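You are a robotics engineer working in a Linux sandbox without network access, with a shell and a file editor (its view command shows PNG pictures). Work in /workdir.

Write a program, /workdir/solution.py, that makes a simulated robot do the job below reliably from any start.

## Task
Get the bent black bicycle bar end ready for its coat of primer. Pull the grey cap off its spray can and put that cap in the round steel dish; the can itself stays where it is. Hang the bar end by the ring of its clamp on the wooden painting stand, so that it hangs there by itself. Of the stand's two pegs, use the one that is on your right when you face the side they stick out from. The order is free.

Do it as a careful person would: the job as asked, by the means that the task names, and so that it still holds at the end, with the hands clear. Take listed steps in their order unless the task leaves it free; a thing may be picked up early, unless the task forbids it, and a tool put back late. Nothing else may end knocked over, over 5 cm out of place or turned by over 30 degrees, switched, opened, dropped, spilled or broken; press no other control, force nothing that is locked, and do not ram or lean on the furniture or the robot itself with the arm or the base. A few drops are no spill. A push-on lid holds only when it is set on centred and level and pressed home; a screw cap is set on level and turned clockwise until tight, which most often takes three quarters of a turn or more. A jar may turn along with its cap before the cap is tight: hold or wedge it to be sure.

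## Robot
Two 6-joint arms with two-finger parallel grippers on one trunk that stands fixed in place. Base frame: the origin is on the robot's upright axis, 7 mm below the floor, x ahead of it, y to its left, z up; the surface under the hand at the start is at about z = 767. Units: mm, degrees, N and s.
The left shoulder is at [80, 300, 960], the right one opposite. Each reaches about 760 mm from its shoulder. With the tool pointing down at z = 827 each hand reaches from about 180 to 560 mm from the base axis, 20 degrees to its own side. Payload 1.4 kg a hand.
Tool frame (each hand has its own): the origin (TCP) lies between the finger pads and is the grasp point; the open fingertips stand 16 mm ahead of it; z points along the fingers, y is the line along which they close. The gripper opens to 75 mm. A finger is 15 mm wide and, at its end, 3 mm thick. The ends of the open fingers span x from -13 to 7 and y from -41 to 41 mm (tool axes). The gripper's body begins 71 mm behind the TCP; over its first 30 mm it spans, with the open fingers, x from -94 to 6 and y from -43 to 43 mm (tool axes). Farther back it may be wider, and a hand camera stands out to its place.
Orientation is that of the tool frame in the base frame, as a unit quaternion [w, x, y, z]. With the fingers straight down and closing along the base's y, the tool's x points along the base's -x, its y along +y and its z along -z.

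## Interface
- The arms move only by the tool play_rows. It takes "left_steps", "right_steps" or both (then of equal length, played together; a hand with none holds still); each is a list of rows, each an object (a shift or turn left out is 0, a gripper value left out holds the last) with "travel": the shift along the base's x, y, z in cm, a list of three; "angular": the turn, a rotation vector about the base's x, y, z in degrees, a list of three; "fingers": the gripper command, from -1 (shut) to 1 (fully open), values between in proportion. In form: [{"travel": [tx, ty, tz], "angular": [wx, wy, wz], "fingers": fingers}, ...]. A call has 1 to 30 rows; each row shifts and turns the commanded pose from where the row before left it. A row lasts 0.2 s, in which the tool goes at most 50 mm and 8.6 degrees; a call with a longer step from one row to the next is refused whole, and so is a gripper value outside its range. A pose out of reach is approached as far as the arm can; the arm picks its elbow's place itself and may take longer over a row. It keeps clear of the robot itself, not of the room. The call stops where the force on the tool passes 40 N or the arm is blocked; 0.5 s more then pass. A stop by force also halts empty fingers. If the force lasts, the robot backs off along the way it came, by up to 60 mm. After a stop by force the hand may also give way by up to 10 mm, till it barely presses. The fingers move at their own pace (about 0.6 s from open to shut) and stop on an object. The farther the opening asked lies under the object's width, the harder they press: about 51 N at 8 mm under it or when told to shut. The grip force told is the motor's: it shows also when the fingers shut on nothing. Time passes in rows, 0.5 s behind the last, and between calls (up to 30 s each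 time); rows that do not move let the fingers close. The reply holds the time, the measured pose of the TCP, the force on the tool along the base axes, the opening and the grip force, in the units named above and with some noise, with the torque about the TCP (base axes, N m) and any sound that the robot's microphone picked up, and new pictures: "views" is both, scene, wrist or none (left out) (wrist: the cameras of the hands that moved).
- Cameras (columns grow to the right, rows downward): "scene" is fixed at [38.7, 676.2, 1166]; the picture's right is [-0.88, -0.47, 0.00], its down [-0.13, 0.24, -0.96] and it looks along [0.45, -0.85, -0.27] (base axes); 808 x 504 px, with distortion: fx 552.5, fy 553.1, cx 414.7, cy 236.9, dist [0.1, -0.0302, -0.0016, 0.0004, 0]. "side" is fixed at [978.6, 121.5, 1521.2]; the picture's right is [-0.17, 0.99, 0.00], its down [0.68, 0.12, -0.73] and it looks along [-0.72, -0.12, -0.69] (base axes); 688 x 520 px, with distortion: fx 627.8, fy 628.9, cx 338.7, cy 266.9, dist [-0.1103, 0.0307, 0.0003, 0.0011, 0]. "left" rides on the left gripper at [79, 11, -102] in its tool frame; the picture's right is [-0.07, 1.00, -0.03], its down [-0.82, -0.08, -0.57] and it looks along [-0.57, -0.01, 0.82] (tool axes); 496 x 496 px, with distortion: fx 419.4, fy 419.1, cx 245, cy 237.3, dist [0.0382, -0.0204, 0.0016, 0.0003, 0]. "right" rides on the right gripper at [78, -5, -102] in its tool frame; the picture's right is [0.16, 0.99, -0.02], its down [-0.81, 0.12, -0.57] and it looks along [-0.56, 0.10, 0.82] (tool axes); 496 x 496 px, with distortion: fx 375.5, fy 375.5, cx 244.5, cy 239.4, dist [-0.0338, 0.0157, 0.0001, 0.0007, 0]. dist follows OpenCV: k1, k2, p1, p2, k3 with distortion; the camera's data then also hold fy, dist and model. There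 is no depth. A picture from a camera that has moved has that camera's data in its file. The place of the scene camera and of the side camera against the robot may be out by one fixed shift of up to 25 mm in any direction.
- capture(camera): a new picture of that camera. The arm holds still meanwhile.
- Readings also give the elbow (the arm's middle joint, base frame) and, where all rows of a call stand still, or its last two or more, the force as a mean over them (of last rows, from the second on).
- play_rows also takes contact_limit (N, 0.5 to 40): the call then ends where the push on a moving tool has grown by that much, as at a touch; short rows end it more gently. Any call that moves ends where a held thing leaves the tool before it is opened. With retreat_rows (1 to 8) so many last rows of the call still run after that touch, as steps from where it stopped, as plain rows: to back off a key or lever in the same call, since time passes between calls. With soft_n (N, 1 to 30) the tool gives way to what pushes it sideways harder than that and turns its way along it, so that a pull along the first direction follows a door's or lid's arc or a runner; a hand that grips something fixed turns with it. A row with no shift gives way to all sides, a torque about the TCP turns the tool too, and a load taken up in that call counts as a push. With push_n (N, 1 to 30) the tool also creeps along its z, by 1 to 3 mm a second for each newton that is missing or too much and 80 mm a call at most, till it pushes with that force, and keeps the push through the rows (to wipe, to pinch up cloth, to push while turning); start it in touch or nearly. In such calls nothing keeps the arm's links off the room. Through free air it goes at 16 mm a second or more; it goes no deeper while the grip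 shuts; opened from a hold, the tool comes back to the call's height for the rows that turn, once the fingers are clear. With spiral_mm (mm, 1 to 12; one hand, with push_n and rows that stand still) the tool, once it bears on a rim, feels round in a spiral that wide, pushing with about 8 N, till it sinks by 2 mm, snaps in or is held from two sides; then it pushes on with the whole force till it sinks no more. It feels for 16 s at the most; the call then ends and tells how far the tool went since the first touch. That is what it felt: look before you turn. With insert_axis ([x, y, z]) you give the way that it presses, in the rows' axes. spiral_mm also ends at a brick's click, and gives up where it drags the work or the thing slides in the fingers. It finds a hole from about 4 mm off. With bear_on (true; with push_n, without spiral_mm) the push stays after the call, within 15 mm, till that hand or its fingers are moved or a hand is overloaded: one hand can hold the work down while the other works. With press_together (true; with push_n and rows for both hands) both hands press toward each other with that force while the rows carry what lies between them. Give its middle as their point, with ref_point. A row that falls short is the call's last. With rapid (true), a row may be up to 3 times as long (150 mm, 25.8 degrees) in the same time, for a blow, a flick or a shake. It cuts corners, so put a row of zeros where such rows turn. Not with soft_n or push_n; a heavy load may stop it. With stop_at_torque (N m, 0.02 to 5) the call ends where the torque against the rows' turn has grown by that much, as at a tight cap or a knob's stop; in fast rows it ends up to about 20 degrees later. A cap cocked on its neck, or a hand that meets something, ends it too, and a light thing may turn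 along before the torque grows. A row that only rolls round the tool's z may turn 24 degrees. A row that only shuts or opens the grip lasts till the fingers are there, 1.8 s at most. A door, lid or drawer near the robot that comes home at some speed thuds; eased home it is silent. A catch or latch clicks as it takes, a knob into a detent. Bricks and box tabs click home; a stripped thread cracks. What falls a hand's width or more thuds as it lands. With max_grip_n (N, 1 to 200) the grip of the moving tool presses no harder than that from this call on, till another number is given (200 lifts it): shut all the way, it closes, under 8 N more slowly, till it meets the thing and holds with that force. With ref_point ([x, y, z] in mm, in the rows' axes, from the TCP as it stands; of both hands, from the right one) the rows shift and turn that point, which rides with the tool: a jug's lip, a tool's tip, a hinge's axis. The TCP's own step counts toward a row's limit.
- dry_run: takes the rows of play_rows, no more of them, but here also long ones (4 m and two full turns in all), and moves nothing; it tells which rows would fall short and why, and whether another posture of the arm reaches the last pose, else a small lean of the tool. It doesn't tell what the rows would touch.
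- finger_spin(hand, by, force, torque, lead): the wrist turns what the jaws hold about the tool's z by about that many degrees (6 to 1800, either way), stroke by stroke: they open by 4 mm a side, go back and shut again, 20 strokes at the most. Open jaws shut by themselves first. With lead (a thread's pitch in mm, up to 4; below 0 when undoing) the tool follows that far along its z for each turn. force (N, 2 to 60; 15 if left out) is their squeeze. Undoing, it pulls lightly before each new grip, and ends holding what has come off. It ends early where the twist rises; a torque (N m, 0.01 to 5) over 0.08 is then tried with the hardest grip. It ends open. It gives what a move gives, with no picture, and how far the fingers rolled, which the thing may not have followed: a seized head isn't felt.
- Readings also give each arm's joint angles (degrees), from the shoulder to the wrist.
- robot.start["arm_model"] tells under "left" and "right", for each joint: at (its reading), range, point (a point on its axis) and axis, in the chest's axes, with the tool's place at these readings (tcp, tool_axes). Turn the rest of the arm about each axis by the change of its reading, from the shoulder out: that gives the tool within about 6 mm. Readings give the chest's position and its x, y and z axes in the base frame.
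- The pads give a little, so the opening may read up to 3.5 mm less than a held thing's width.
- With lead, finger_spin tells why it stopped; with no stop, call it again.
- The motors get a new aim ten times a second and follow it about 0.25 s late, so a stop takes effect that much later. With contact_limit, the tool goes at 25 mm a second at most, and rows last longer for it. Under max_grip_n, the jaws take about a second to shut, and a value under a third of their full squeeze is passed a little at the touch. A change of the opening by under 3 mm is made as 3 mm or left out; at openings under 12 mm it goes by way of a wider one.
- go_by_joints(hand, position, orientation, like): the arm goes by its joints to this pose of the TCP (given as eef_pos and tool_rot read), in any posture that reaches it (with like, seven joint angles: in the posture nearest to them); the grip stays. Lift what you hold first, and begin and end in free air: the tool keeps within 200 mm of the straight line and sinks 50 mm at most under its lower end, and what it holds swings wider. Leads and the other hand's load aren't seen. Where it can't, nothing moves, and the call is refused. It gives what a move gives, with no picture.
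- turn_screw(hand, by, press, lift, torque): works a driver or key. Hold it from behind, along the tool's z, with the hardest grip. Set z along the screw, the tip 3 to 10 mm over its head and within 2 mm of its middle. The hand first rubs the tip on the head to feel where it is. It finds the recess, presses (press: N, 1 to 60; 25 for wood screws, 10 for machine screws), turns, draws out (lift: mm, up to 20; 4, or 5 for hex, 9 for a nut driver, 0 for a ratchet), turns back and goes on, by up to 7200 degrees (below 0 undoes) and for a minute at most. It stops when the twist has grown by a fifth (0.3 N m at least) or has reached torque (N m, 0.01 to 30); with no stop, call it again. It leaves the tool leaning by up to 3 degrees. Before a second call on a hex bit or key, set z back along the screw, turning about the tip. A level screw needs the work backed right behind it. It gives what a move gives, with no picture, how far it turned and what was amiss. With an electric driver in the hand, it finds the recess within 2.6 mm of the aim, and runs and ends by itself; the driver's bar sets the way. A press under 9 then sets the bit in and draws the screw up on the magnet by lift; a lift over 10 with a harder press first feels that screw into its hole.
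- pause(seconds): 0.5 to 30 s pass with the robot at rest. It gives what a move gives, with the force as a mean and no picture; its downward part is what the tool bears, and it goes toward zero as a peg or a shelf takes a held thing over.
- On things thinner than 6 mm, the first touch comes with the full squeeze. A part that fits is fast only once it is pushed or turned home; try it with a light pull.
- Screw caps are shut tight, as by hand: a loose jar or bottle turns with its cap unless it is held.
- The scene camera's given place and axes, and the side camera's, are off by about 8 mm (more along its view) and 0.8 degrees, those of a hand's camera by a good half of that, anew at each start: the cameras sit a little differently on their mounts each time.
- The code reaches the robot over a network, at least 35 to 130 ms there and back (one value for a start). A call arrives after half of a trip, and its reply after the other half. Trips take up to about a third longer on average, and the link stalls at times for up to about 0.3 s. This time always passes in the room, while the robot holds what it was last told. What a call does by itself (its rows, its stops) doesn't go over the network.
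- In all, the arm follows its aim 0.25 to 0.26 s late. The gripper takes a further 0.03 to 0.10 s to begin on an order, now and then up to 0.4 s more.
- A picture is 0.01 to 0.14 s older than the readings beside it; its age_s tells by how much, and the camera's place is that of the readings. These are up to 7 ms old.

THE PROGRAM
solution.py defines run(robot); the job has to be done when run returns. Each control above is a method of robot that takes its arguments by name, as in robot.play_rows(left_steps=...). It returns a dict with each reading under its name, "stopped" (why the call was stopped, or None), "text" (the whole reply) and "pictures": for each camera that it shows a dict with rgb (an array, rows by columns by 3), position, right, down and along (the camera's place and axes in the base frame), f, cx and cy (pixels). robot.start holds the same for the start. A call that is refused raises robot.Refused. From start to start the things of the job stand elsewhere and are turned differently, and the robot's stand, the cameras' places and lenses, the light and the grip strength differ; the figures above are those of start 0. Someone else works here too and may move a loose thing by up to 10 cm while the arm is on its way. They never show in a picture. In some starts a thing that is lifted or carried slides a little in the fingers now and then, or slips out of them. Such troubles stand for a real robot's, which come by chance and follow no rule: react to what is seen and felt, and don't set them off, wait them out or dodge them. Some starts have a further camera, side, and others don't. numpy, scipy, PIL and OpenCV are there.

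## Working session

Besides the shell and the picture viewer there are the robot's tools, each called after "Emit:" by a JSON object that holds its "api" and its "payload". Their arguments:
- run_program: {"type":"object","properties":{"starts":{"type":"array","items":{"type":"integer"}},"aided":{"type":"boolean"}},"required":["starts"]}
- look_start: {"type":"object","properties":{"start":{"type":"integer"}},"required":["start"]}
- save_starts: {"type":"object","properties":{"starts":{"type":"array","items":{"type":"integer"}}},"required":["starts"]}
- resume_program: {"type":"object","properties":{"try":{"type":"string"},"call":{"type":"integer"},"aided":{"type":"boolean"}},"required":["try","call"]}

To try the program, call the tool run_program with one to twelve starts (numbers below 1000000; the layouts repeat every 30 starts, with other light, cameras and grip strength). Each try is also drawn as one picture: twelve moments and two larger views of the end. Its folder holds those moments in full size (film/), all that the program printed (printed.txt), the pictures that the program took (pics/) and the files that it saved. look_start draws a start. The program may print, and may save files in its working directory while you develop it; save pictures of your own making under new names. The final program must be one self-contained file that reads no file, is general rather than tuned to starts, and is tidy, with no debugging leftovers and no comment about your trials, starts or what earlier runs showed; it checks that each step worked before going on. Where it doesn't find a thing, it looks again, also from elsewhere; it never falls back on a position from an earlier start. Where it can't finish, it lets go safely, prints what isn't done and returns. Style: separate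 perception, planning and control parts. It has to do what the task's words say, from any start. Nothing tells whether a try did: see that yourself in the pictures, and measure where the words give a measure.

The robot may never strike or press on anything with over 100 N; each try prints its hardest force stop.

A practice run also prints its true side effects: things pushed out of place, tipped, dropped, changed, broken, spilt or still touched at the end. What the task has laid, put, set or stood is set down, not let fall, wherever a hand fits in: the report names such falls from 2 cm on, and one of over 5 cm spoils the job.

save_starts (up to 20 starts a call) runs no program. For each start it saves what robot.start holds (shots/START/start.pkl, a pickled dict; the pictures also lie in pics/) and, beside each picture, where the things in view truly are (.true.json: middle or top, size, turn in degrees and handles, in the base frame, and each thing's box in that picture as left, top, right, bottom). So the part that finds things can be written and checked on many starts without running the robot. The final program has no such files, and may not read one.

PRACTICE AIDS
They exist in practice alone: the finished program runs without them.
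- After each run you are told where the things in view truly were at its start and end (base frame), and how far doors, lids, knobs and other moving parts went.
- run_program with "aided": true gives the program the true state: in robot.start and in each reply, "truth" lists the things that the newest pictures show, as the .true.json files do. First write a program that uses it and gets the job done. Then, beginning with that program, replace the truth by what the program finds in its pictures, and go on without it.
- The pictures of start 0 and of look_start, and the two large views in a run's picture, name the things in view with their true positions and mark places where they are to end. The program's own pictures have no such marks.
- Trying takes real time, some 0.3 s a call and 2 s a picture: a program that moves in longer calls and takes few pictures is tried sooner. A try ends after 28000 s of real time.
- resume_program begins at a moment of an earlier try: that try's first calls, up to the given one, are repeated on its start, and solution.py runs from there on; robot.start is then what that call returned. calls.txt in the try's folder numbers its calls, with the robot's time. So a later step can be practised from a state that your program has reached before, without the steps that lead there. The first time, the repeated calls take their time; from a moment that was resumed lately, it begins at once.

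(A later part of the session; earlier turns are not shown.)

```bash
cd /workdir && cat src/f_planning.py
```

```text
from e_scene import *

# ======================================================================================
# Planning: free space, routes, and the choice of grips and viewpoints.
# ======================================================================================

BAR_OPENING = 52.0   # the fingers' opening round the bar end's tube on the table
BAR_PARTING = 36.0   # and just before they shut on it, or when they let go of it
RING_BEFORE = -42.0  # the ring's middle along the peg, from its tip, before it is threaded on


class Space:
    """The room in which one arm may move. Fingers and load may touch the table and the target,
    but the fingers not the stand's board."""

    def __init__(self, scene, limb, other=None, target=None, width=FULLY_OPEN, load=None):
        self.limb, self.table, self.target = limb, scene.table, target
        self.width, self.load = width, load
        self.things = list(scene.things.values()) + [Thing(TRUNK, np.eye(4))]
        self.other = other  # the other arm's balls

    def gaps(self, angles):
        tips, hand, upper_arm = self.limb.balls(angles, self.width, self.load)
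        whole = np.vstack([tips, hand])
        above = hand if self.target else whole
        gaps = [thing.gap(hand if thing is self.target else whole) for thing in self.things]
        gaps += [(above[:, 2] - above[:, 3]).min() - self.table,
                 gap_between(whole[:len(tips) + len(HAND_BALLS)], upper_arm)]
        if self.target and self.target.shape is STAND:
            gaps.append(2 * Thing(BOARD, self.target.pose).gap(tips[:2 * len(FINGER_BALLS)]) - 5)
        if self.other is not None:
            gaps.append(gap_between(np.vstack([whole, upper_arm]), self.other))
        return np.array(gaps)

    def risk(self, *poses):
        """Near 0 where the poses leave ample room and reach, near 1 where tight, else infinite."""
        worst = 0.0
        for pose in poses:
            angles = self.limb.angles_for(pose)
            reserve = self.limb.reserve(angles)
            if reserve < 2.0:
                return np.inf
            gaps = self.gaps(angles)
            if gaps.min() < 2.0:
                return np.inf
            worst = max(worst, np.exp(-gaps / 12).sum() + np.exp(-reserve / 6))
        return worst

    def route(self, goal):
        """Joint angles that lead from where the arm is to the goal pose, or None."""
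        ends = [self.limb.angles, self.limb.angles_for(goal)]
        if self.limb.reserve(ends[1]) < 0:
            return None
        end_gaps = [self.gaps(end) for end in ends]
        if end_gaps[1].min() < 0:
            return None
        usual = np.full(len(end_gaps[0]), 35.0)
        usual[len(self.things)] = 70.0  # over the small things that lie on the table

        def is_free(angles):
            allowed = np.min([usual] + [gaps - 3 + 1.2 * max(length(angles - end) - 4, 0)
                                        for end, gaps in zip(ends, end_gaps)], axis=0)
            return self.limb.reserve(angles) > -1 and (self.gaps(angles) > allowed).all()

        return find_route(*ends, is_free)


def steps_between(start, end, step):
    return np.linspace(start, end, int(np.abs(end - start).max() / step) + 2)[1:]


def find_route(start, goal, is_free, rounds=1500):
    """Grows a random tree from either end till they meet, then cuts the corners."""
    def joins(first, second):
        return all(map(is_free, steps_between(first, second, 2.5)))

    random = np.random.default_rng(0)
    trees = [[[start]], [[goal]]]
    way = [start, goal] if joins(start, goal) else None
    for turn in range(rounds):
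        if way:
            break
        own, other = trees[turn % 2], trees[1 - turn % 2]
        aim = start + random.uniform() * (goal - start) + random.normal(0, [20, 30, 30, 30, 20, 20])
        branch = min(own, key=lambda nodes: length(nodes[-1] - aim))
        node = branch[-1] + unit(aim - branch[-1]) * random.uniform(5, 25)
        if joins(branch[-1], node):
            own.append(branch + [node])
            nearest = min(other, key=lambda nodes: length(nodes[-1] - node))
            if joins(node, nearest[-1]):
                way = (own[-1] + nearest[::-1])[::-1 if turn % 2 else 1]
    if not way:
        return None
    for _ in range(2):
        nodes = [way[0]] + [node for pair in zip(way, way[1:]) for node in steps_between(*pair, 8.0)]
        way, at = [nodes[-1]], len(nodes) - 1
        while at:
            at = next(k for k in range(at) if k == at - 1 or joins(nodes[at], nodes[k]))
            way.append(nodes[at])
    return way[1:]


def cheapest(options):
    """The plan of the (cost, plan) pair that costs least, or None if none is feasible."""
    cost, plan = min(options, key=lambda option: option[0], default=(np.inf, None))
    return plan if cost < np.inf else None


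def outward(limb, point):
    return heading(point - limb.base)


@dataclass
class Grip:
    """A tool pose in a thing's frame, and the shift in that frame from which it is approached."""
    pose: np.ndarray
    approach: np.ndarray

    def on(self, thing, away=0.0):
        return thing.pose @ shifted(self.pose, self.approach * away)


def can_holds(scene, limb, can):
    """Nearly level grips round the can's body, with their costs."""
    space = Space(scene, limb, target=can)
    for turn, (tilt, height), rise in itertools.product(
            range(-60, 61, 15), ((78, 107), (84, 119), (90, 131)), (0, 50)):
        azimuth = outward(limb, can.middle) + turn - heading(can.pose[:, 0])
        grip = Grip(make_pose(Z * height, tool_axes(azimuth, tilt)), Z * rise - 62 * bearing(azimuth))
        yield space.risk(grip.on(can, 1), grip.on(can)) + abs(turn) / 400 + rise / 500, grip


def cap_grips(scene, limb, thing, seat, dish, relay_cost):
    """Grips from above, with their costs, on a cap whose middle is at seat in a thing's frame.
    Instead of reaching the dish, the arm may leave that to the other one at relay_cost."""
    space, axes = Space(scene, limb, target=thing), thing.pose[:3, :3]
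    for turn, tilt in itertools.product(range(-60, 61, 15), (15, 25, 35, 45)):
        _, closing, pointing = (axes.T @ tool_axes(outward(limb, thing.middle) + turn, tilt)).T
        across = unit(np.cross(pointing, Z))
        across *= np.copysign(1, across @ closing)
        grip = Grip(make_pose(seat + 6 * axes[2], square_axes(np.cross(across, pointing), across, pointing)),
                    62 * axes[2])
        cost = space.risk(grip.on(thing, 1), grip.on(thing)) + abs(turn) / 400 + tilt / 300 + abs(across @ axes[2])
        if cost < np.inf:
            load = Thing(CAP, inverse(grip.pose) @ make_pose(seat))
            placing = min(cost for cost, _ in dish_places(scene, limb, dish, load, grip.on(thing)))
            yield cost + min(placing, relay_cost), grip


def dish_places(scene, limb, dish, load, tool):
    """Tool poses, with their costs, that put the cap in the dish much as it lies with the tool at this pose."""
    space = Space(scene, limb, target=dish, load=load)
    resting = scene.levelled("cap", Thing(CAP, tool @ load.pose))
    middle = apply(dish.pose, Z * (DISH_FLOOR + resting[2, 3] - scene.table))
    axes = (resting @ inverse(load.pose))[:3, :3]
    for turn in range(-90, 91, 15):
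        turned = rotation(Z * (outward(limb, middle) + turn + 90 - heading(axes[:, 1]))) @ axes
        pose = make_pose(middle - turned @ origin(load.pose), turned)
        yield space.risk(shifted(pose, Z * 110), pose) + abs(turn) / 500, pose


def plan_uncapping(scene, limbs, can, dish):
    """Which arm holds the can and how, and which takes the cap and how."""
    def with_bulk(limb, options, stages):
        return [(cost, grip, np.vstack([part for away in stages for part in limb.balls(
            limb.angles_for(grip.on(can, away)), FULLY_OPEN if len(stages) > 1 else 65.0)]))
                for cost, grip in options if cost < np.inf]

    plans = []
    for holder, taker in itertools.permutations(limbs):
        takes = cap_grips(scene, taker, can, Z * CAP_SEAT, dish, 1.0)
        for (hold_cost, hold, hold_bulk), (take_cost, take, take_bulk) in itertools.product(
                with_bulk(holder, can_holds(scene, holder, can), [0]), with_bulk(taker, takes, [0, 0.4])):
            gap = gap_between(hold_bulk, take_bulk)
            if gap > 2:
                plans.append((hold_cost + take_cost + 2 * np.exp(-gap / 10), (holder, hold, taker, take)))
    return cheapest(plans)


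def plan_loose_cap(scene, limbs, cap, dish):
    """Which arm takes up the cap where it lies, and how."""
    return cheapest((cost, (limb, grip)) for limb in limbs
                    for cost, grip in cap_grips(scene, limb, cap, np.zeros(3), dish, 3.0))


def plan_relay(scene, limb, other, dish):
    """A place for the held cap from which the other arm can take it to the dish."""
    places = sorted(putting_places(scene, limb, "cap"),
                    key=lambda option: option[0] + length(option[1].middle - other.base - X * 300) / 300)
    return cheapest((cost + taking, place) for cost, place in places[:15]
                    for taking, _ in cap_grips(scene, other, place, np.zeros(3), dish, np.inf))


@dataclass
class Hanging:
    """How the bar end goes on the right peg, with its bend pointing away from the board."""
    threading: float     # its swing out of the plumb while the ring is threaded on
    parting: float       # its swing when it is let go
    twist: float         # its turn about the tube, within the ring's play
    depth: float         # how far from the peg's tip the ring's middle is left
    leaving: np.ndarray  # the shift in the tool frame by which the open hand leaves

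    def tool(self, stand, load, depth, swing=None):
        return ring_on_peg(stand, depth, self.threading if swing is None else swing, self.twist) @ inverse(load.pose)

    def tools(self, stand, load):
        """The tool's poses from before the peg to clear of the bar end."""
        parting = self.tool(stand, load, self.depth, self.parting)
        return [*(self.tool(stand, load, depth) for depth in (RING_BEFORE, 0, self.depth)),
                self.tool(stand, load, self.depth, (self.threading + self.parting) / 2),
                parting, parting @ make_pose(self.leaving)]


def plan_hanging(scene, limb, stand, load, limit=np.inf):
    """The cost and the plan for hanging the bar end as it lies in the hand, if under the limit."""
    loaded, emptied = (Space(scene, limb, target=stand, width=BAR_PARTING, load=held) for held in (load, None))

    @cache
    def risk(depth, swing, twist, shift=None):
        tool = ring_on_peg(stand, depth, swing, twist) @ inverse(load.pose)
        return emptied.risk(tool @ make_pose(shift)) if shift else loaded.risk(tool)

    best = np.inf, None
    for twist, depth, parting in itertools.product((0, -8, 8), (45, 54, 34), range(0, 61, 10)):
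        drawback = abs(twist) / 60 + max(45 - depth, 0) / 90 + (parting / 70) ** 2
        turning = 0.0
        for swing in range(parting, 101, 10):
            allowed = min(limit, best[0]) - drawback - (swing - parting) / 400
            turning = max(turning, risk(depth, swing, twist)) if allowed > 0 else np.inf
            if turning >= allowed:
                break
            entry = max(risk(at, swing, twist) for at in (RING_BEFORE, -15, 15, depth))
            leaving, shift = min((risk(depth, parting, twist, shift), shift)
                                 for shift in ((0, 0, -45), (30, 0, -38), (-25, 0, -42)))
            total = max(entry, turning, leaving) + entry / 2
            if total < allowed:
                best = (total + drawback + (swing - parting) / 400,
                        Hanging(swing, parting, twist, depth, np.array(shift)))
    return best


def bar_grips(bar, leans, tilts):
    """Grips from above across the tube of the lying bar end, with what speaks against each."""
    face = rotation(X * (0 if bar.pose[2, 2] > 0 else 180))
    table = apply(bar.pose, BAR_LINE)[:, 2].min() - TUBE_RADIUS - 0.5
    fingers = np.vstack(both_fingers(FINGER_OUTLINE, 2 * TUBE_RADIUS))
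    sites = [(BAR_CORNER + 50 * bearing(-BAR_BEND), -bearing(-BAR_BEND)), (X * 74, -X), (X * 48, -X)]
    for sense, lean, (site, ringward), tilt in itertools.product((1, -1), leans, sites, tilts):
        axes = rotation(ringward * lean) @ face @ tool_axes(heading(face @ ringward * sense), tilt)
        lowest = apply(bar.pose @ make_pose(site, axes), fingers)[:, 2].min() - table
        raised = site + rotation(ringward * lean) @ face @ Z * max(4.0, -lowest)
        yield abs(tilt - 10) / 300 + abs(lean) / 100 + (sense < 0) * 0.3, Grip(make_pose(raised, axes), face @ Z * 70)


def resting_places(scene, thing):
    """A lying thing as it could lie elsewhere on the table, each with a cost for the clutter there."""
    others = [other for other in scene.things.values() if other is not thing]
    for spot, turn in itertools.product(scene.spots, range(-120, 121, 30)):
        pose = nudged(thing.pose, thing.shape.middle, np.r_[(spot - thing.middle) * [1, 1, 0], Z * turn])
        balls = moved_balls(pose, thing.shape.balls)
        if all(other.gap(balls) > 25 for other in others):
            clutter = (cdist(scene.clutter[:, :2], balls[:, :2]) < balls[:, 3] + 12).any(axis=1).sum()
            if clutter < 25:
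                yield clutter / 60, Thing(thing.shape, pose)


def putting_places(scene, limb, name):
    """The places on the table, with their costs, at which the arm can lay down what it holds."""
    held = Thing(limb.load.shape, limb.pose @ limb.load.pose)
    space = Space(scene, limb, target=held)
    for clutter, place in resting_places(scene, Thing(held.shape, scene.levelled(name, held))):
        tool = place.pose @ inverse(limb.load.pose)
        yield clutter + space.risk(tool, shifted(tool, Z * 60)) + length(place.middle - held.middle) / 2000, place


def plan_bar(scene, limbs, bar, stand, detour_cost):
    """The arm and the grip for the bar end and, if it is better first laid down elsewhere
    to be taken anew, that place."""
    def picking_risk(limb, grip, place):
        space = Space(scene, limb, target=bar, width=BAR_OPENING)
        return space.risk(grip.on(place), grip.on(place, 1))

    def hanging_cost(limb, grip, limit):
        return plan_hanging(scene, limb, stand, Thing(BAR, inverse(grip.pose)), limit)[0]

    def rated(leans, tilts):
        return [(drawback, picking_risk(limb, grip, bar), limb, grip)
                for (drawback, grip), limb in itertools.product(bar_grips(bar, leans, tilts), limbs)]

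    def feasible(options):
        return sorted((option for option in options if option[1] < np.inf), key=lambda option: sum(option[:2]))

    options = rated((0, -16, 16), (14, 28, 0, 40, -12, -25))
    starts = feasible(options) or feasible(rated((0, -14, 14, -28, 28), (0, 15, 30, 45, 60)))
    least, plan = 10.0, None
    for drawback, risk, limb, grip in starts:
        cost = drawback + risk + hanging_cost(limb, grip, least - drawback - risk)
        if cost < least:
            least, plan = cost, (limb, grip, None)
    finishes = [(detour_cost + drawback + hanging_cost(limb, grip, least - detour_cost - drawback), limb, grip)
                for drawback, _, limb, grip in options]
    finishes = sorted((finish for finish in finishes if finish[0] < least), key=lambda finish: finish[0])
    for clutter, place in resting_places(scene, bar) if finishes else ():
        finish = clutter + min((cost + picking_risk(limb, grip, place) for cost, limb, grip in finishes[:30]
                                if clutter + cost < least), default=np.inf)
        for drawback, risk, limb, grip in starts[:12] if finish < least else ():
            cost = finish + (drawback + risk + picking_risk(limb, grip, place)) / 2
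            if cost < least:
                least, plan = cost, (limb, grip, place)
    return plan


@dataclass
class Viewpoint:
    cost: float
    pose: np.ndarray
    sight: np.ndarray  # from the camera to what it looks at


def viewpoints(scene, limb, other, points, distance, screens):
    """Tool poses from which the hand's camera sees the points below its fingers, the best first."""
    space, target, found = Space(scene, limb, other), np.mean(points, axis=0), []
    for turn, tilt, remove in itertools.product(range(-75, 76, 15), range(-15, 91, 12), (0.85, 1, 1.2, 1.5)):
        axes = tool_axes(outward(limb, target) + turn, tilt)
        sight = axes @ rotation(-Y * 22) @ Z * distance * remove
        pose = make_pose(target - sight - axes @ origin(limb.mount), axes)
        risk = space.risk(pose)
        if risk < 0.5 and space.gaps(limb.angles_for(pose))[len(space.things)] > 80:
            found.append(Viewpoint(3 * risk + abs(remove - 1) + abs(turn) / 250
                                   + 3 * np.mean(screens(target - sight, points)), pose, sight))
    return sorted(found, key=lambda viewpoint: viewpoint.cost)


def plan_inspection(scene, limb, other, thing):
    """Tool poses from which to look at a thing, the best first."""
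    def screens(eye, points):
        return np.any([screen.hides(eye, points) for screen in scene.things.values() if screen is not thing]
                      + [balls_hide(other, eye, points)], axis=0)

    points = apply(thing.pose, [origin(solid.pose) for solid in thing.shape.solids])
    found = viewpoints(scene, limb, other, points, 480 if thing.shape is STAND else 380, screens)
    for viewpoint in found:
        viewpoint.cost += abs(unit(viewpoint.sight)[2] + 0.75)
    return sorted(found, key=lambda viewpoint: viewpoint.cost)


def plan_watching(scene, limb, holder, stand, hanging):
    """Two tool poses from which the free hand sees, from different sides, the ring and the peg."""
    poses = hanging.tools(stand, holder.load)
    hand = np.vstack(holder.balls(holder.angles_for(poses[0]), holder.width)) + [0, 0, 0, 4]
    peg = stand.pose @ RIGHT_PEG

    def screens(eye, points):
        return np.any([thing.hides(eye, points, -7) for thing in scene.things.values()]
                      + [balls_hide(hand, eye, points)], axis=0)

    def doubt(*pair):
        sights = [viewpoint.sight @ peg[:3, :3] for viewpoint in pair]
        knowledge = sum((np.eye(3) - 0.98 * np.outer(unit(sight), unit(sight))) * (240 / length(sight)) ** 2
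                        for sight in sights)
        return np.sqrt(np.diag(np.linalg.inv(knowledge)) @ [1, 0.2, 1])

    points = apply(peg, np.outer([RING_BEFORE - 10, RING_BEFORE + 10, -15, 0, 20], Y))
    found = viewpoints(scene, limb, holder.bulk(*poses), points, 240, screens)
    return cheapest((first.cost + 1.2 * second.cost + 0.7 * doubt(first, second), (first.pose, second.pose))
                    for second, first in itertools.combinations(found[:70], 2))
```

```bash
cd /workdir && cat src/g_control.py src/c_things.py
```

```text
from f_planning import *

# ======================================================================================
# Control: moving the soft arms by their readings.
# ======================================================================================


class Setback(Exception):
    """A step has not worked out."""


class LoadAmiss(Setback):
    """A held thing has to be laid down and taken anew."""


class Arm(Limb):
    """Drives one arm. Its joints are springs with friction, so they are aimed past their goal."""

    SLACK = np.array([0.15, 0.48, 0.37, 0.3, 0.25, 0.25])  # degrees by which a joint trails
    STIFFNESS = np.radians([80, 80, 80, 10, 10, 10])       # N m per degree
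    MOST_ROWS = 30

    def __init__(self, robot, hand):
        super().__init__(robot.start["arm_model"][hand], np.array(robot.start["chest position"]))
        self.robot, self.hand, self.partner = robot, hand, None
        self.read(robot.start)
        self.mount = inverse(self.pose) @ camera_pose(robot.start["pictures"][hand])
        self.aim = self.angles     # the joint angles that the motors were last told
        self.sag = np.zeros(6)     # what is added to them against the weight
        self.trend = np.zeros(6)   # the way, -1 to 1, in which each joint was last going
        self.opening = FULLY_OPEN  # what the fingers were last opened to
        self.way_out = []          # the poses by which the hand gets clear of what it is working on
        self.lost = None           # what has slipped from the fingers, where it was last
        self.heard = ""            # the sounds during the last call

    def read(self, reply):
        axes = Rotation.from_quat(np.roll(reply[f"{self.hand}_tool_rot"], -1)).as_matrix()
        self.angles = self.solve(make_pose(reply[f"{self.hand}_eef_pos"], axes))
        if self.angles is None:
            self.angles = np.array(reply[f"{self.hand}_joint angles"])[self.JOINTS]
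        self.width, self.heard = reply[f"{self.hand}_gripper_width"], str(reply.get("heard", ""))

    def rows(self, aims):
        poses = [self.forward(aim)[2] for aim in [self.aim, *aims]]
        return [{"travel": (shift / 10).tolist(), "angular": turn.tolist()}
                for shift, turn in map(difference, poses, poses[1:])]

    def play(self, aims, partner_aims=None, fingers=None, **options):
        """Makes one call, with a row for each aim, and checks that it ran to its end."""
        moves = {self: aims} if partner_aims is None else {self: aims, self.partner: partner_aims}
        steps = {f"{arm.hand}_steps": arm.rows(way) for arm, way in moves.items()}
        if fingers is not None:
            steps[f"{self.hand}_steps"][0]["fingers"] = fingers
        try:
            reply = self.robot.play_rows(**steps, **options)
        except self.robot.Refused as refusal:
            raise Setback(f"a move of the {self.hand} arm was refused: {refusal}") from refusal
        self.read(reply)
        self.partner.read(reply)
        trouble = reply["stopped"] or next((key for key in reply if "out of reach" in key), None)
        for arm, way in moves.items():
            passed = np.vstack([np.linspace(*pair, 20) for pair in zip([arm.aim, *way], way)])
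            arm.aim = passed[length(passed - arm.angles).argmin() if trouble else -1]
            if trouble and "measured" in trouble:
                arm.aim = arm.angles
        for arm in (self, self.partner):
            if arm.load and arm.width < 12:
                arm.lost, arm.load = Thing(arm.load.shape, arm.pose @ arm.load.pose), None
                arm.way_out = arm.way_out and [arm.pose @ make_pose(-Z * 45)]
                raise Setback(f"the {arm.hand} hand lost what it held")
        if trouble:
            raise Setback(f"the {self.hand} arm did not finish a move: {trouble}")
        return reply

    def paced(self, path, pace):
        """Aims, one for each row, along a path of joint angles: pace mm apart, closer at its ends."""
        poses = [self.forward(node)[2] for node in path]
        spans = np.abs(np.diff(path, axis=0)).max(axis=1) + 1e-6
        strides = spans / [max(length(shift) / pace, length(turn) / min(pace / 4, 5.5), span / 6)
                           for (shift, turn), span in zip(map(difference, poses, poses[1:]), spans)]
        marks, at, aims = np.r_[0, np.cumsum(spans)], 0.0, []
        while at < marks[-1]:
            ahead = strides[(marks[1:] > at) & (marks[:-1] < at + 6)]
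            at += min(ahead.min(), 0.15 + 0.6 * at, 0.08 + 0.35 * (marks[-1] - at))
            aims.append(np.array([np.interp(at, marks, joint) for joint in path.T]))
        return aims

    def glide(self, way, pace):
        """Goes through these joint angles, and learns from where it ends how the arm sags."""
        path, before = [self.aim], self.angles
        for node in np.vstack([steps_between(*pair, 0.5) for pair in zip([self.angles, *way], way)]):
            self.trend = np.clip(self.trend + (node - before) / 0.15, -1, 1)
            path.append(np.clip(node + self.sag + self.SLACK * self.trend, *(self.limits + [0.5, -0.5]).T))
            before = node
        aims = self.paced(np.array(path), pace) + path[-1:]
        for rows in np.array_split(aims, np.ceil(len(aims) / self.MOST_ROWS)):
            self.play(list(rows))
        self.sag = np.clip(self.sag + 0.6 * (way[-1] - self.angles), -1.5, 1.5)

    def move(self, *poses, pace=12.0):
        """Takes the tool through the poses along straight lines."""
        way = [self.angles_for(pose) for pair in zip([self.pose, *poses], poses)
               for pose in interpolate(*pair, 8.0, 3.0)]
        if min(map(self.reserve, way)) < min(0.0, self.reserve(self.angles) - 1):
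            raise Setback(f"a pose is out of the {self.hand} arm's reach")
        self.glide(way, pace)

    def miss(self, pose, point=np.zeros(3)):
        """How a point of the tool frame lies from where it would be at the pose."""
        return apply(self.pose, point) - apply(pose, point)

    def settle(self, pose, point=np.zeros(3), tolerance=1.3):
        """Moves to the pose and corrects till a point of the tool frame is in its place."""
        for _ in range(6):
            self.move(pose, pace=8.0)
            if not tolerance < length(self.miss(pose, point)) < 15:
                break
        if length(self.miss(pose, point)) > 6:
            raise Setback(f"something holds the {self.hand} hand back")

    def nudge(self, pose):
        """Moves slowly to a pose at which the hand may touch something, and so learns no sag from it."""
        sag = self.sag
        self.move(pose, pace=3.0)
        self.sag = sag

    def set_down(self, pose):
        """Lowers the hand to the pose and on till it, or its load, is felt to rest. Tells whether it does."""
        for depth in (5, 10, 15):
            self.nudge(shifted(pose, -Z * depth))
            if self.miss(pose)[2] + depth > 3.5:
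                self.trend = np.zeros(6)
                self.glide([self.angles], 3.0)
                return True
        return False

    def straining(self, force, angles):
        """The aim at which the arm, held at these angles, exerts a force at the TCP."""
        return angles + self.sag + self.torques(angles, force) / self.STIFFNESS

    def relax(self):
        """Stops straining."""
        self.play(list(steps_between(self.aim, self.straining(-Z * 0.5, self.angles), 3.0)))

    def open(self, width=FULLY_OPEN):
        self.load, self.opening = None, width
        if abs(self.width - width) > 3:
            self.play([self.aim] * 4, fingers=2 * width / FULLY_OPEN - 1)

    def close(self, force, width):
        """Shuts the fingers and tells whether they hold something of about that width."""
        self.play([self.aim] * 7, fingers=-1, max_grip_n=force)
        return self.holds(width)

    def holds(self, width):
        return -7 < self.width - width < 5

    def take_up(self, thing):
        """Notes that the hand holds a thing, which the fingers have centred between them."""
        load = Thing(thing.shape, inverse(self.pose) @ thing.pose)
        self.load = Thing(thing.shape, shifted(load.pose, -Y * gripped_axis(load)[0][1]))

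    def withdraw(self):
        """Gets clear of what the hand is working on, and lets go of it unless it is carried."""
        way_out, self.way_out = self.way_out, []
        if not self.load:
            self.open(self.opening)
        if way_out:
            self.move(*way_out, pace=8.0)

    def picture(self):
        return self.robot.capture(camera=self.hand)["pictures"][self.hand]
from b_solids import *
from kinematics import *

# ======================================================================================
# What the things of the job, and the robot itself, look like.
# ======================================================================================

# A spray can, from the middle of its foot. The label's borders show as circles.
CAP_RADIUS, CAP_HALF, CAP_SEAT = 32.5, 22.5, 178.5
CAN_WALL = Rod(Z * 3, Z * 152, 33.0, rims=(0.18, 0.775))
CAN = Shape(CAN_WALL, Rod(Z * (CAP_SEAT - CAP_HALF), Z * (CAP_SEAT + CAP_HALF), CAP_RADIUS))
BARE_CAN = Shape(CAN_WALL, Rod(Z * 152, Z * 175, 17.0, rims=(1,)), Rod(Z * 175, Z * 191, 7.0, rims=(1,)))
CAP = Shape(Rod(-Z * CAP_HALF, Z * CAP_HALF, CAP_RADIUS), spacing=3.0)

# The dish, from the middle of its foot; its rim is what shows best.
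DISH_FLOOR = 13.0


def dish_shape(radius):
    return Shape(Rod(Z * 41, Z * 42, radius, rims=(1,)), spacing=6.0)


# The painting stand, from the middle of its foot. Its pegs stick out towards -y,
# so whoever faces them has +x on the right. A peg's frame is at its tip, y towards the board.
RIGHT_PEG, LEFT_PEG = (make_pose([x, -39.5, 256.2], rotation(-X * 4)) for x in (70, -70))
STAND_FOOT = 15.4
BOARD = Shape(Box([-129, 45.7, STAND_FOOT], [129, 62.8, 290]))
STAND = Shape(Box([-140, -75, 0], [140, 75, STAND_FOOT]), *BOARD.solids,
              *(Rod(origin(peg), apply(peg, Y * 84), 6.4, rims=(0,)) for peg in (RIGHT_PEG, LEFT_PEG)),
              spacing=6.0)

# The bar end, from the middle of its ring: x along the tube, y along the ring's axis.
# The tube's far part, its tail, is bent towards -y.
TUBE_RADIUS, RING_RADIUS, RING_HALF = 10.6, 16.0, 12.0
PEG_PLAY = 5.0  # between a peg and the ring's bore, all round
BAR_CORNER, BAR_BEND = X * 111.6, 55.4
BAR_LINE = ([X * 12] + [[88, -45, 0] + 45 * bearing(90 - angle) for angle in np.linspace(0, BAR_BEND, 4)]
            + [BAR_CORNER + 77 * bearing(-BAR_BEND)])
BAR = Shape(Rod(-Y * RING_HALF, Y * RING_HALF, RING_RADIUS), Rod([-21.3, 0, -9], [-21.3, 0, 9], 7.5),
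            *(Rod(start, end, TUBE_RADIUS, rims=()) for start, end in zip(BAR_LINE, BAR_LINE[1:-1])),
            Rod(BAR_LINE[-2], BAR_LINE[-1], TUBE_RADIUS, rims=(1,)), spacing=3.0)

TRUNK = Shape(Box([-110, -430, 700], [165, 430, 860]), Rod([-45, 0, 860], [-45, 0, 1800], 30),
              Rod([60, 300, 860], [60, 300, 990], 50), Rod([60, -300, 860], [60, -300, 990], 50))

# A finger's outline as the hand's camera sees it: tool frame, but y from the finger's inner face.
FULLY_OPEN = 75.0
FINGER_OUTLINE = np.array([[13, 18.6, -55], [9.5, 5.9, -16], [6.5, 2.1, 16],
                           [-4, 0, 15.5], [-16, 0, 1.8], [-43, 0, -40]])
FINGER_ROOT = np.array([[-62, 0, -52], [-62, 0, -70], [14, 22, -70]])

# The hand's bulk as balls (x, y, z, radius).
FINGER_BALLS = np.vstack([np.linspace(first, last, count) for first, last, count in (
    ((5, 1.5, 14.5, 1.5), (6, 3, -16, 3.5), 5), ((5, 4.5, -26, 4.5), (3, 10, -60, 10), 4),
    ((-3, 1.5, 14.5, 1.5), (-37, 8, -44, 8), 7), ((-50, 10, -56, 10), (-82, 10, -64, 10), 3),
    ((-8, 4, -20, 4), (-25, 10, -60, 10), 3))])
HAND_BALLS = np.vstack([[(x, y, -86, 16) for x in (-78, -44, -10) for y in (-46, -16, 16, 46)],
                        np.linspace((-44, 0, -116, 35), (-44, 0, -170, 36), 3),
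                        np.linspace((5, 0, -124, 10), (68, 0, -124, 10), 4), [(97, 0, -124, 23)]])


def both_fingers(points, width):
    """Points, or balls, of one finger as they lie on both at an opening."""
    first, second = np.array(points, float), np.array(points, float)
    first[:, 1] += width / 2
    second[:, 1] = -first[:, 1]
    return first, second


class OpenFingers:
    """The outline of the open fingers, to be fitted like a shape."""
    spacing, middle = 2.5, np.zeros(3)

    @staticmethod
    def edges(eye, spacing):
        points, tangents = [], []
        for corners in both_fingers(FINGER_OUTLINE, FULLY_OPEN):
            for start, end in zip(corners, corners[1:]):
                stations = spaced(length(end - start), spacing)
                points.append((start + end) / 2 + np.outer(stations, unit(end - start)))
                tangents.append(np.tile(unit(end - start), (len(stations), 1)))
        return np.vstack(points), np.vstack(tangents)


@dataclass(eq=False)
class Thing:
    """A shape at a pose: in the base frame or, while it is held, in the tool frame."""
    shape: Shape
    pose: np.ndarray

    @property
    def middle(self):
        return apply(self.pose, self.shape.middle)

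    def gap(self, balls):
        return (self.shape.distance(apply(inverse(self.pose), balls[:, :3])) - balls[:, 3]).min()

    def hides(self, eye, points, grow=-0.3):
        back = inverse(self.pose)
        return self.shape.hides(apply(back, eye), apply(back, points), grow)


def ring_on_peg(stand, depth, swing, twist=0.0):
    """The bar end's pose with its ring round the right peg's axis and its bend away from the board."""
    return stand.pose @ RIGHT_PEG @ make_pose(Y * depth, rotation(Y * (90 - swing)) @ rotation(X * twist))


class Limb(Kinematics):
    """An arm's kinematics together with its calibration, its present state and its bulk."""

    def __init__(self, model, chest):
        super().__init__(model, chest)
        self.errors = np.zeros(6), np.zeros(3)  # of the joints' readings and of the arm's place
        self.mount = np.eye(4)                  # the camera within the tool frame
        self.table_colour = None                # as the hand's camera sees it
        self.angles, self.width, self.load = self.at, FULLY_OPEN, None

    def angles_for(self, pose):
        """The readings at which the tool is truly at a pose, or None beyond the arm's length."""
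        offsets, shift = self.errors
        angles = self.solve(shifted(pose, -shift))
        return None if angles is None else angles - offsets

    def pose_at(self, angles, errors=None):
        offsets, shift = errors or self.errors
        return shifted(self.forward(angles + offsets)[2], shift)

    @property
    def pose(self):
        return self.pose_at(self.angles)

    def bulk(self, *poses):
        """All the balls of the arm at these poses, or else where it is."""
        postures = [self.angles_for(pose) for pose in poses] or [self.angles]
        return np.vstack([part for angles in postures for part in self.balls(angles, self.width, self.load)])

    def balls(self, angles, width, load=None):
        """The bulk of the fingers with their load, of hand and forearm, and of the upper arm."""
        offsets, shift = self.errors
        points, axes, tool = self.forward(angles + offsets)
        points, tool = points + shift, shifted(tool, shift)
        crook = points[2] + 55 * unit(np.cross(points[3] - points[2], axes[2] * self.signs[2]))
        motor = apply(tool, self.wrist) + 58 * axes[4] * self.signs[4]
        forearm = np.linspace([*crook, 42], [*points[3], 45], 7)
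        tips = np.vstack([*both_fingers(FINGER_BALLS, width)]
                         + ([moved_balls(load.pose, load.shape.balls)] if load else []))
        return (moved_balls(tool, tips), np.vstack([moved_balls(tool, HAND_BALLS), [*motor, 42], forearm]),
                np.linspace([*points[1], 42], [*points[2], 42], 6))
```

```bash
cd /workdir && cat src/d_view.py; cat dev/build.sh dev/fbuild.sh dev/hooks.py dev/ttl.py dev/ed.py; ls dev
```

```text
from c_things import *

# ======================================================================================
# Perception: pictures, and the fitting of shapes to the edges in them.
# ======================================================================================


def sample(image, pixels):
    """The image's values at fractional pixels."""
    flat = np.asarray(pixels, np.float32).reshape(-1, pixels.shape[-2], 2)
    values = cv2.remap(image, flat, None, cv2.INTER_LINEAR, borderMode=cv2.BORDER_REPLICATE)
    return values.reshape(pixels.shape[:-1] + image.shape[2:])


class View:
    """A picture freed of distortion, with its camera's pose and its edges."""

    DIRECTIONS = 12
    HALF_EDGE = 0.015  # the relative change per pixel that counts as half an edge
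    TONES = np.float32([[0.33, 0.34, 0.33], [0.7, 0.0, -0.7], [-0.4, 0.8, -0.4]])

    def __init__(self, picture, pose):
        self.pose, self.eye = pose, origin(pose)
        self.focal = np.array([picture["f"], picture.get("fy", picture["f"])], float)
        self.centre = np.array([picture["cx"], picture["cy"]], float)
        lens = np.array([[self.focal[0], 0, self.centre[0]], [0, self.focal[1], self.centre[1]], Z])
        rgb = np.float32(picture["rgb"])
        self.size = np.array(rgb.shape[1::-1])
        source = cv2.initUndistortRectifyMap(lens, np.array(picture.get("dist", [0.0] * 5), float),
                                             None, lens, tuple(self.size), cv2.CV_32FC2)[0]
        self.rgb = cv2.remap(rgb, source, None, cv2.INTER_CUBIC, borderMode=cv2.BORDER_REPLICATE)
        self.clear = ((source > 2) & (source < self.size - 3)).all(axis=2)
        self.clear[[0, -1]] = self.clear[:, [0, -1]] = False
        smooth = cv2.GaussianBlur(self.rgb, None, 0.9)
        level = cv2.GaussianBlur(self.rgb, None, 5.0) + 12.0
        self.slopes = [(cv2.Scharr(smooth, cv2.CV_32F, *order) / 32 / level) @ self.TONES.T
                       for order in ((1, 0), (0, 1))]
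        self.maps = {}
        self.screens, self.balls = [], np.empty((0, 4))  # what may stand in the way

    def pixels(self, local):
        """Where points that are given in the camera's frame show."""
        return local[..., :2] / np.maximum(local[..., 2:], 1e-3) * self.focal + self.centre

    def project(self, points):
        return self.pixels(apply(inverse(self.pose), points))

    def slack(self, point):
        """The pixels by which a roughly placed outline near this point may miss its edges."""
        return int(np.clip(2.0 * self.focal[0] / length(point - self.eye), 3, 7))

    def cells(self, pixels):
        """The rows and the columns of the nearest pixels."""
        column, row = np.moveaxis(np.clip(pixels + 0.5, 0, self.size - 1).astype(int), -1, 0)
        return row, column

    def shows(self, pixels):
        return self.clear[self.cells(pixels)]

    def cover(self, corners, margin):
        """Marks what the convex body with these corners hides as not to be seen."""
        hull = cv2.convexHull(np.clip(self.project(corners), -1e4, 1e4).astype(np.int32))
        mask = cv2.fillConvexPoly(np.zeros(self.clear.shape, np.uint8), hull, 1)
        self.clear &= cv2.polylines(mask, [hull], True, 1, 2 * margin + 1) == 0
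        self.maps = {}

    def outline(self, shape, pose, coarseness=1):
        """The shape's edge points in its own frame, their pixels and their normals in the picture."""
        points, tangents = shape.edges(apply(inverse(pose), self.eye), shape.spacing * coarseness)
        pixels = self.project(apply(pose, points))
        along = unit(self.project(apply(pose, points + tangents * 0.1)) - pixels)
        return points, pixels, along[:, ::-1] * [-1, 1]

    def sees(self, shape, points):
        """Which points of a shape, given in the base frame, are in the picture and not screened."""
        hidden = [screen.hides(self.eye, points, 1.5) for screen in self.screens if screen.shape is not shape]
        return self.shows(self.project(points)) & ~np.any(hidden + [balls_hide(self.balls, self.eye, points)], axis=0)

    def direction_bins(self, normals):
        angles = np.arctan2(normals[:, 1], normals[:, 0])
        return np.rint(angles / np.pi * self.DIRECTIONS).astype(int) % self.DIRECTIONS

    def edge_map(self, slack):
        """For each direction and pixel: how surely (0 to 1) such an edge is within slack pixels."""
        if slack not in self.maps:
            across, down = self.slopes
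            xx, xy, yy = (cv2.GaussianBlur((a * b).sum(axis=2), None, 1.2)
                          for a, b in ((across, across), (across, down), (down, down)))
            disc = cv2.getStructuringElement(cv2.MORPH_ELLIPSE, (2 * slack + 1,) * 2)
            layers = []
            for angle in np.arange(self.DIRECTIONS) * 180.0 / self.DIRECTIONS:
                cos, sin = np.float32(bearing(angle)[:2])
                square = cos * cos * xx + 2 * cos * sin * xy + sin * sin * yy
                strength = np.sqrt(np.maximum(square - 4 * (xx + yy - square), 0)) * self.clear
                layer = cv2.dilate(strength / (strength + self.HALF_EDGE), disc)
                layers.append(cv2.GaussianBlur(layer, None, 0.3 + slack / 2))
            self.maps[slack] = np.array(layers)
        return self.maps[slack]

    def nearest_edges(self, pixels, normals, reach):
        """The offset along each normal to the likeliest edge, and that edge's sureness."""
        steps = np.arange(-2 * reach - 1, 2 * reach + 2) / 2
        lines = pixels[:, None] + steps[:, None] * normals[:, None]
        beside = (normals[:, ::-1] * [-1, 1])[:, None]
        across, down = (np.mean([sample(slope, lines + k * beside) for k in (-2, 0, 2)], axis=0)
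                        for slope in self.slopes)
        cos, sin = normals[:, 0, None, None], normals[:, 1, None, None]
        strength = length(across * cos + down * sin)
        aligned = np.maximum(strength - 1.5 * length(down * cos - across * sin), 0)[:, 1:-1]
        before, here, after = strength[:, :-2], strength[:, 1:-1], strength[:, 2:]
        peaks = aligned * ((here >= before) & (here > after) & self.shows(lines[:, 1:-1]))
        best = np.argmax(np.sqrt(peaks) * np.exp(-(steps[1:-1] / reach) ** 2), axis=1)
        before, here, after, peak = (a[np.arange(len(best)), best] for a in (before, here, after, peaks))
        fraction = np.clip((after - before) / np.maximum(2 * here - before - after, 1e-9), -1, 1)
        return steps[1:-1][best] + fraction / 4, peak / (peak + self.HALF_EDGE)


@dataclass(eq=False)
class Match:
    """A shape at a pose, and how well its edges agree with a picture."""
    view: View
    shape: Shape
    pose: np.ndarray
    support: float = 0.0  # 0 to 1: how surely its edges in view are met by edges in the picture
    seen: float = 0.0     # the share of its edges that is in view

    def __post_init__(self):
        points, pixels, normals = self.view.outline(self.shape, self.pose)
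        seen = self.view.sees(self.shape, apply(self.pose, points))
        if seen.sum() >= 12:
            offsets, sureness = self.view.nearest_edges(pixels[seen], normals[seen], 3)
            self.support, self.seen = np.mean(sureness * np.exp(-(offsets / 2.5) ** 2)), seen.mean()

    @property
    def merit(self):
        return (self.support - 0.25) * np.sqrt(self.seen)

    @property
    def middle(self):
        return apply(self.pose, self.shape.middle)


def fit_edges(sightings, count, reaches, first_poses):
    """Finds the unknowns, each of unit spread about zero, that lay shapes onto pictures' edges.

    sightings(unknowns) lists (view, shape, matrix from the shape's frame to the base frame).
    The edges are sought within the reaches (pixels) in turn, at first around first_poses.
    """
    unknowns, poses = np.zeros(count), first_poses
    for reach in reaches:
        targets, found = [], []
        for (view, shape, _), pose in zip(sightings(unknowns), poses):
            points, pixels, normals = view.outline(shape, pose)
            offsets, sureness = view.nearest_edges(pixels, normals, reach)
            keep = (sureness > 0.1) & view.sees(shape, apply(pose, points))
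            targets.append((points[keep], normals[keep], ((pixels * normals).sum(axis=1) + offsets)[keep]))
            found.append([offsets[keep], sureness[keep]])
        gaps, sureness = np.hstack(found)

        def misfits(values):
            return np.concatenate([(view.project(apply(pose, points)) * normals).sum(axis=1) - levels
                                   for (view, _, pose), (points, normals, levels)
                                   in zip(sightings(values), targets)] + [values])

        current = misfits(unknowns)
        slopes = np.array([misfits(unknowns + nudge) - current for nudge in np.eye(count) * 1e-3]).T / 1e-3
        step, weights = np.zeros(count), np.ones(len(current))
        for width in np.array([1.0, 1.0, 0.6, 0.4, 0.3, 0.3]) * reach:
            weights[:len(gaps)] = 0.4 * sureness / (1 + (gaps / width) ** 2) ** 2
            weighted = slopes.T * weights
            step = -np.linalg.solve(weighted @ slopes, weighted @ current)
            gaps = (current + slopes @ step)[:len(gaps)]
        unknowns = unknowns + step
        poses = [pose for _, _, pose in sightings(unknowns)]
    return unknowns


def edge_scores(view, shape, pose, shifts, slack):
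    """How well the shape's outline meets the picture's edges after each of the shifts."""
    points, _, normals = view.outline(shape, pose, 2)
    cells = view.cells(view.project(apply(pose, points) + shifts[:, None]))
    sureness = view.edge_map(slack)[(view.direction_bins(normals), *cells)]
    return ((sureness - 0.35) * view.clear[cells]).mean(axis=1)


def grid(half, step, dimensions=2):
    """Shifts that fill a level square, or a cube."""
    stations = spaced(2 * half, step)
    return np.array(list(itertools.product(stations, stations, stations if dimensions == 3 else [0.0])))


def refine(view, thing, spread, first_pose, frame=np.eye(4)):
    """Fits a thing whose pose within a frame is known to a spread (three shifts, three turns)."""
    def sightings(unknowns):
        return [(view, thing.shape, frame @ nudged(thing.pose, thing.shape.middle, unknowns * spread))]

    slack = view.slack(apply(frame, thing.middle))
    return Match(*sightings(fit_edges(sightings, 6, (3 * slack, 2 * slack, slack + 1, 3), [first_pose]))[0])


def track(view, thing, spread, frame=np.eye(4)):
    """As refine, but first slides the outline over the picture to where it lies best."""
    pose, middle = frame @ thing.pose, apply(frame, thing.middle)
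    steps = frame[:3, :3] * spread[:3]
    telling = np.linalg.svd((view.project(middle + steps.T) - view.project(middle)).T)[2]
    offsets = grid(2.5, 0.15)
    shifts = offsets @ telling @ steps.T
    scores = edge_scores(view, thing.shape, pose, shifts, view.slack(middle)) - 0.003 * length(offsets) ** 2
    return refine(view, thing, spread, shifted(pose, shifts[scores.argmax()]), frame)
cd /workdir
F="src/a_geometry.py src/kinematics.py src/b_solids.py src/c_things.py src/d_view.py src/e_scene.py src/f_planning.py src/g_control.py src/h_job.py"
if [ "$1" = dev ]; then python3 dev/mk.py $F dev/rec.py dev/hooks.py; else python3 dev/mk.py $F; fi
python3 dev/lint.py; wc -l solution.py
# usage: fbuild.sh 139:AC 140:BD ...
cd /workdir/dev; python3 - "$@" > /tmp/fl.py <<'P'
import sys
from tr import *
print('FAULTS=',{tuple(truth(int(a.split(':')[0])%30)['grey primer spray can']['centre'][:2]):a.split(':')[1] for a in sys.argv[1:]})
P
cd ..; sh dev/build.sh dev; cat /tmp/fl.py dev/faults.py >> solution.py
import traceback
_run=run; G={}; PICS=[]
def draw(view,items,k=1,gamma=.7):
    im=(255*(np.clip(view.rgb[...,::-1],0,255)/255)**gamma).astype(np.uint8).copy()
    for m in items:
        pts,px,_=view.outline(m.shape,m.pose); ok=view.sees(m.shape,apply(m.pose,pts))
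        for u in px[ok]: cv2.circle(im,tuple(np.round(u*16).astype(int)),12,(0,255,0),-1,cv2.LINE_AA,4)
    return im[::-1,::-1].copy()
def pic(tag,view,items):
    PICS.append(tag); cv2.imwrite('v%02d_%s.jpg'%(len(PICS),tag.replace(' ','')),draw(view,items)); return 'v%02d'%len(PICS)
def wrapm(cls,name,after=None,before=None):
    f=getattr(cls,name)
    def g(*a,**k):
        t=_time.process_time(); b=before(*a,**k) if before else None
        r=f(*a,**k)
        if after: after(r,b,*a,**k)
        if _time.process_time()-t>3 and not before: say('   slow',name,round(_time.process_time()-t))
        return r
    setattr(cls,name,g)
class _NS:
    def __getattr__(s,n): return globals()[n]
    def __setattr__(s,n,v): globals()[n]=v
NS=_NS()
nc=lambda:'#%d'%len(G['r'].calls)
def tiltof(P): return round(float(np.degrees(np.arccos(np.clip(abs(P[2,2]),0,1)))),1)
wrapm(Scene,'elect',lambda r,b,s,vs,n,c:say(' elect',n,len(r),'%.2f'%sum(m.seen*(m.support-.45) for m in r)))
def _sv(r,b,s,vs):
    say(*[' find '+v.limb.hand[0]+' '+pic('find',v,s.things.values()) for v in vs[-10:]])
    say('CAL table %.1f'%s.table,*[np.r_[a.errors] for a in G['w'].arms],'\n  ',*['%s %d,%d'%(n[:4],*origin(t.pose)[:2].round()) for n,t in s.things.items()])
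wrapm(Scene,'survey',_sv)
wrapm(NS,'plan_relay',lambda r,b,*a:say('WARN relay',r and r.middle))
def _upd(r,b,s,v,n,within=0):
    t=s.things[n]; m=Match(v,t.shape,t.pose); say(nc(),'see',v.limb.hand[0],n,r,'%.2f/%.2f'%(m.support,m.seen),origin(t.pose),'d',t.middle-b,'tilt',tiltof(t.pose),pic(n,v,[t]))
wrapm(Scene,'update',_upd,lambda s,v,n,within=0:s.things[n].middle)
def _tl(r,b,v,l):
    m=Match(v,l.shape,v.tool@l.pose); say(nc(),'load %.2f/%.2f'%(m.support,m.seen),*difference(b,l.pose),'z%.1f'%gripped_axis(l)[0][2],pic('load',v,[m]))
wrapm(NS,'track_load',_tl,lambda v,l:l.pose)
def _rel(r,b,o,vs,load,stand):
    B=o.tool@load.pose; out=[]
    for v in [o]+vs:
        ms=[Match(v,BAR,B),Match(v,STAND,stand.pose)] if v is o else [track(v,Thing(BAR,B),ELSEWHERE),track(v,stand,ELSEWHERE*[1,1,1,.3,.3,.3])]
        out+=[pic('rel',v,ms)]+['%.2f/%.2f'%(m.support,m.seen) for m in ms]
    say(nc(),'REL',r,'ring',apply(inverse(stand.pose@RIGHT_PEG),origin(B)),'dload',*difference(b[0],load.pose),'dpeg',difference(b[1]@RIGHT_PEG,stand.pose@RIGHT_PEG)[0],*out)
    T=G['r'].T
    if 'pinch bolt' in T and 'right dowel' in T:
        A=stand.pose[:3,:3]; say('    truth-est bolt-dowel',(np.subtract(T['pinch bolt']['centre'],T['right dowel']['top'])-(apply(B,[-21.3,0,3.5])-apply(stand.pose,[70,0,260])))@A)
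wrapm(NS,'relate_ring_to_peg',_rel,lambda o,vs,load,stand:(load.pose,stand.pose))
def _play(r,b,a,*x,**k):
    if r.get('heard'): say(nc(),'HEARD',r['heard'],r[a.hand+'_force'])
wrapm(Arm,'play',_play)
wrapm(Arm,'settle',lambda r,b,a,P,point=np.zeros(3),tolerance=0:say('   settle',a.hand[0],len(G['r'].calls)-b,a.miss(P,point)),lambda *a,**k:len(G['r'].calls))
wrapm(Arm,'move',lambda r,b,a,*P,pace=12:(pace<6 or length(a.miss(P[-1]))>6) and say('   move',a.hand[0],a.miss(P[-1],origin(a.load.pose) if a.load else np.zeros(3))))
wrapm(Arm,'close',lambda r,b,a,f,w:say(nc(),'CLOSE',a.hand[0],a.width,origin(a.pose)))
wrapm(Arm,'straining',lambda r,b,a,f,q:f[2]>0 and say('   pull',f[2],origin(a.pose),origin(a.partner.pose)))
wrapm(NS,'plan_uncapping',lambda r,b,*a:r and say('PLAN cap holder',r[0].hand,[(round(heading(g.pose[:,2])),tiltof(g.pose)) for g in r[1::2]]))
wrapm(NS,'plan_bar',lambda r,b,*a:r and say('PLAN bar',r[0].hand,origin(r[1].pose),'lean,tilt',np.degrees(np.arcsin(r[1].pose[2,[1,0]]))*[1,-1],'via',r[2] and r[2].middle))
wrapm(NS,'plan_watching',lambda r,b,sc,l,h,st,H:say('PLAN',H.threading,H.parting,H.twist,H.depth,r and [apply(inverse(st.pose@RIGHT_PEG)@p,origin(l.mount)) for p in r]))
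wrapm(Space,'route')
wrapm(Worker,'__init__',lambda r,b,w,robot:G.update(w=w))
_si=Setback.__init__
Setback.__init__=lambda s,*a:(_si(s,*a),say(nc(),'SETBACK',*a))[0]
def run(robot):
    G['r']=r=Rec(robot)
    try: _run(r); say('END',nc(),round(_time.process_time()))
    except Exception as e: say(traceback.format_exc(limit=-3)); print('EXC',repr(e)[:150])
    r.save()
from tpaint import *
from tsurvey import draw
np.set_printoptions(precision=1)
def setup(d,h):
    sc,views=load(d); L=views[0 if h=='left' else -1].limb; st,calls=pickle.load(open(d+'/calls.pkl','rb'))
    def view(i):
        k=i-1
        while calls[k][0]!='capture' or calls[k][1]['camera']!=h: k-=1
        j=k
        while calls[j][0]=='capture': j-=1
        r=calls[j][2]; P=make_pose(r[h+'_eef_pos'],Rotation.from_quat(np.roll(r[h+'_tool_rot'],-1)).as_matrix())
        return HandView(calls[k][2]['pictures'][h],L,L.solve(P),r[h+'_gripper_width'])
    return sc,view
def grip(sc,x,l,t): return [g for _,g in bar_grips(sc.things['bar'],[l],[t]) if abs(g.pose[0,3]-x)<8][0]
if __name__=='__main__':
  ims=[]
  for d,h,gr,idx in (('018_start124','left',(74,-16,0),(133,191,203)),('018_start130','right',(74,0,28),(131,133)),('016_start123','left',(140,-16,14),(109,))):
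    sc,view=setup('../runs/'+d,h)
    for i in idx:
        ld=Thing(BAR,inverse(grip(sc,*gr).pose)); v=view(i); ms=[track(v,ld,IN_HAND,v.tool)]+sorted(slid_matches(v,ld),key=lambda m:-m.support)[:2]
        print(d[-3:],i,*['%.2f/%.2f %s%s'%(m.support,m.seen,*[x.round().astype(int) for x in difference(ld.pose,inverse(v.tool)@m.pose)]) for m in ms])
        if i==idx[0] and '018' in d:
            for m in ms[:2]:
                im=(255*(np.clip(v.rgb[...,::-1],0,255)/255)**.5).astype(np.uint8).copy(); im[~v.clear]//=2
                pts,px,_=v.outline(m.shape,m.pose)
                for u in px: cv2.circle(im,tuple(np.round(u*16).astype(int)),14,(0,255,0),-1,cv2.LINE_AA,4)
                ims.append(im[::-1,::-1][60:,:380])
  cv2.imwrite('/tmp/s.png',np.hstack(ims))
def sub(p,*pairs):
    p='/workdir/'+p; s=open(p).read()
    for a,b in pairs:
        assert a in s,(p,a); s=s.replace(a,b)
    open(p,'w').write(s)
def between(p,a,b,new):
    p='/workdir/'+p; s=open(p).read(); i=s.index(a); j=s.index(b,i) if b else len(s); open(p,'w').write(s[:i]+new+s[j:])
bot3.py
build.sh
cal.pkl
collect.py
cover.py
ed.py
exp_cal.py
faults.py
fbuild.sh
fitdims.py
fitfingers.py
fric.pkl
fric.py
hooks.py
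kin0.py
l.sh
lag.py
lint.py
mk.py
models0.py
poses.pkl
rec.py
replay.py
run1.py
run2.py
run3.py
run4.py
s1.jpg
s2.jpg
sheet.py
sm.py
t1.py
t2.py
t3.py
t4.py
t5.py
t6.py
t7.py
t8.py
tcal.py
tcal2.py
tcal3.py
tpaint.py
tplan.py
tplan2.py
tr.py
tsurvey.py
tsv.py
ttl.py
```

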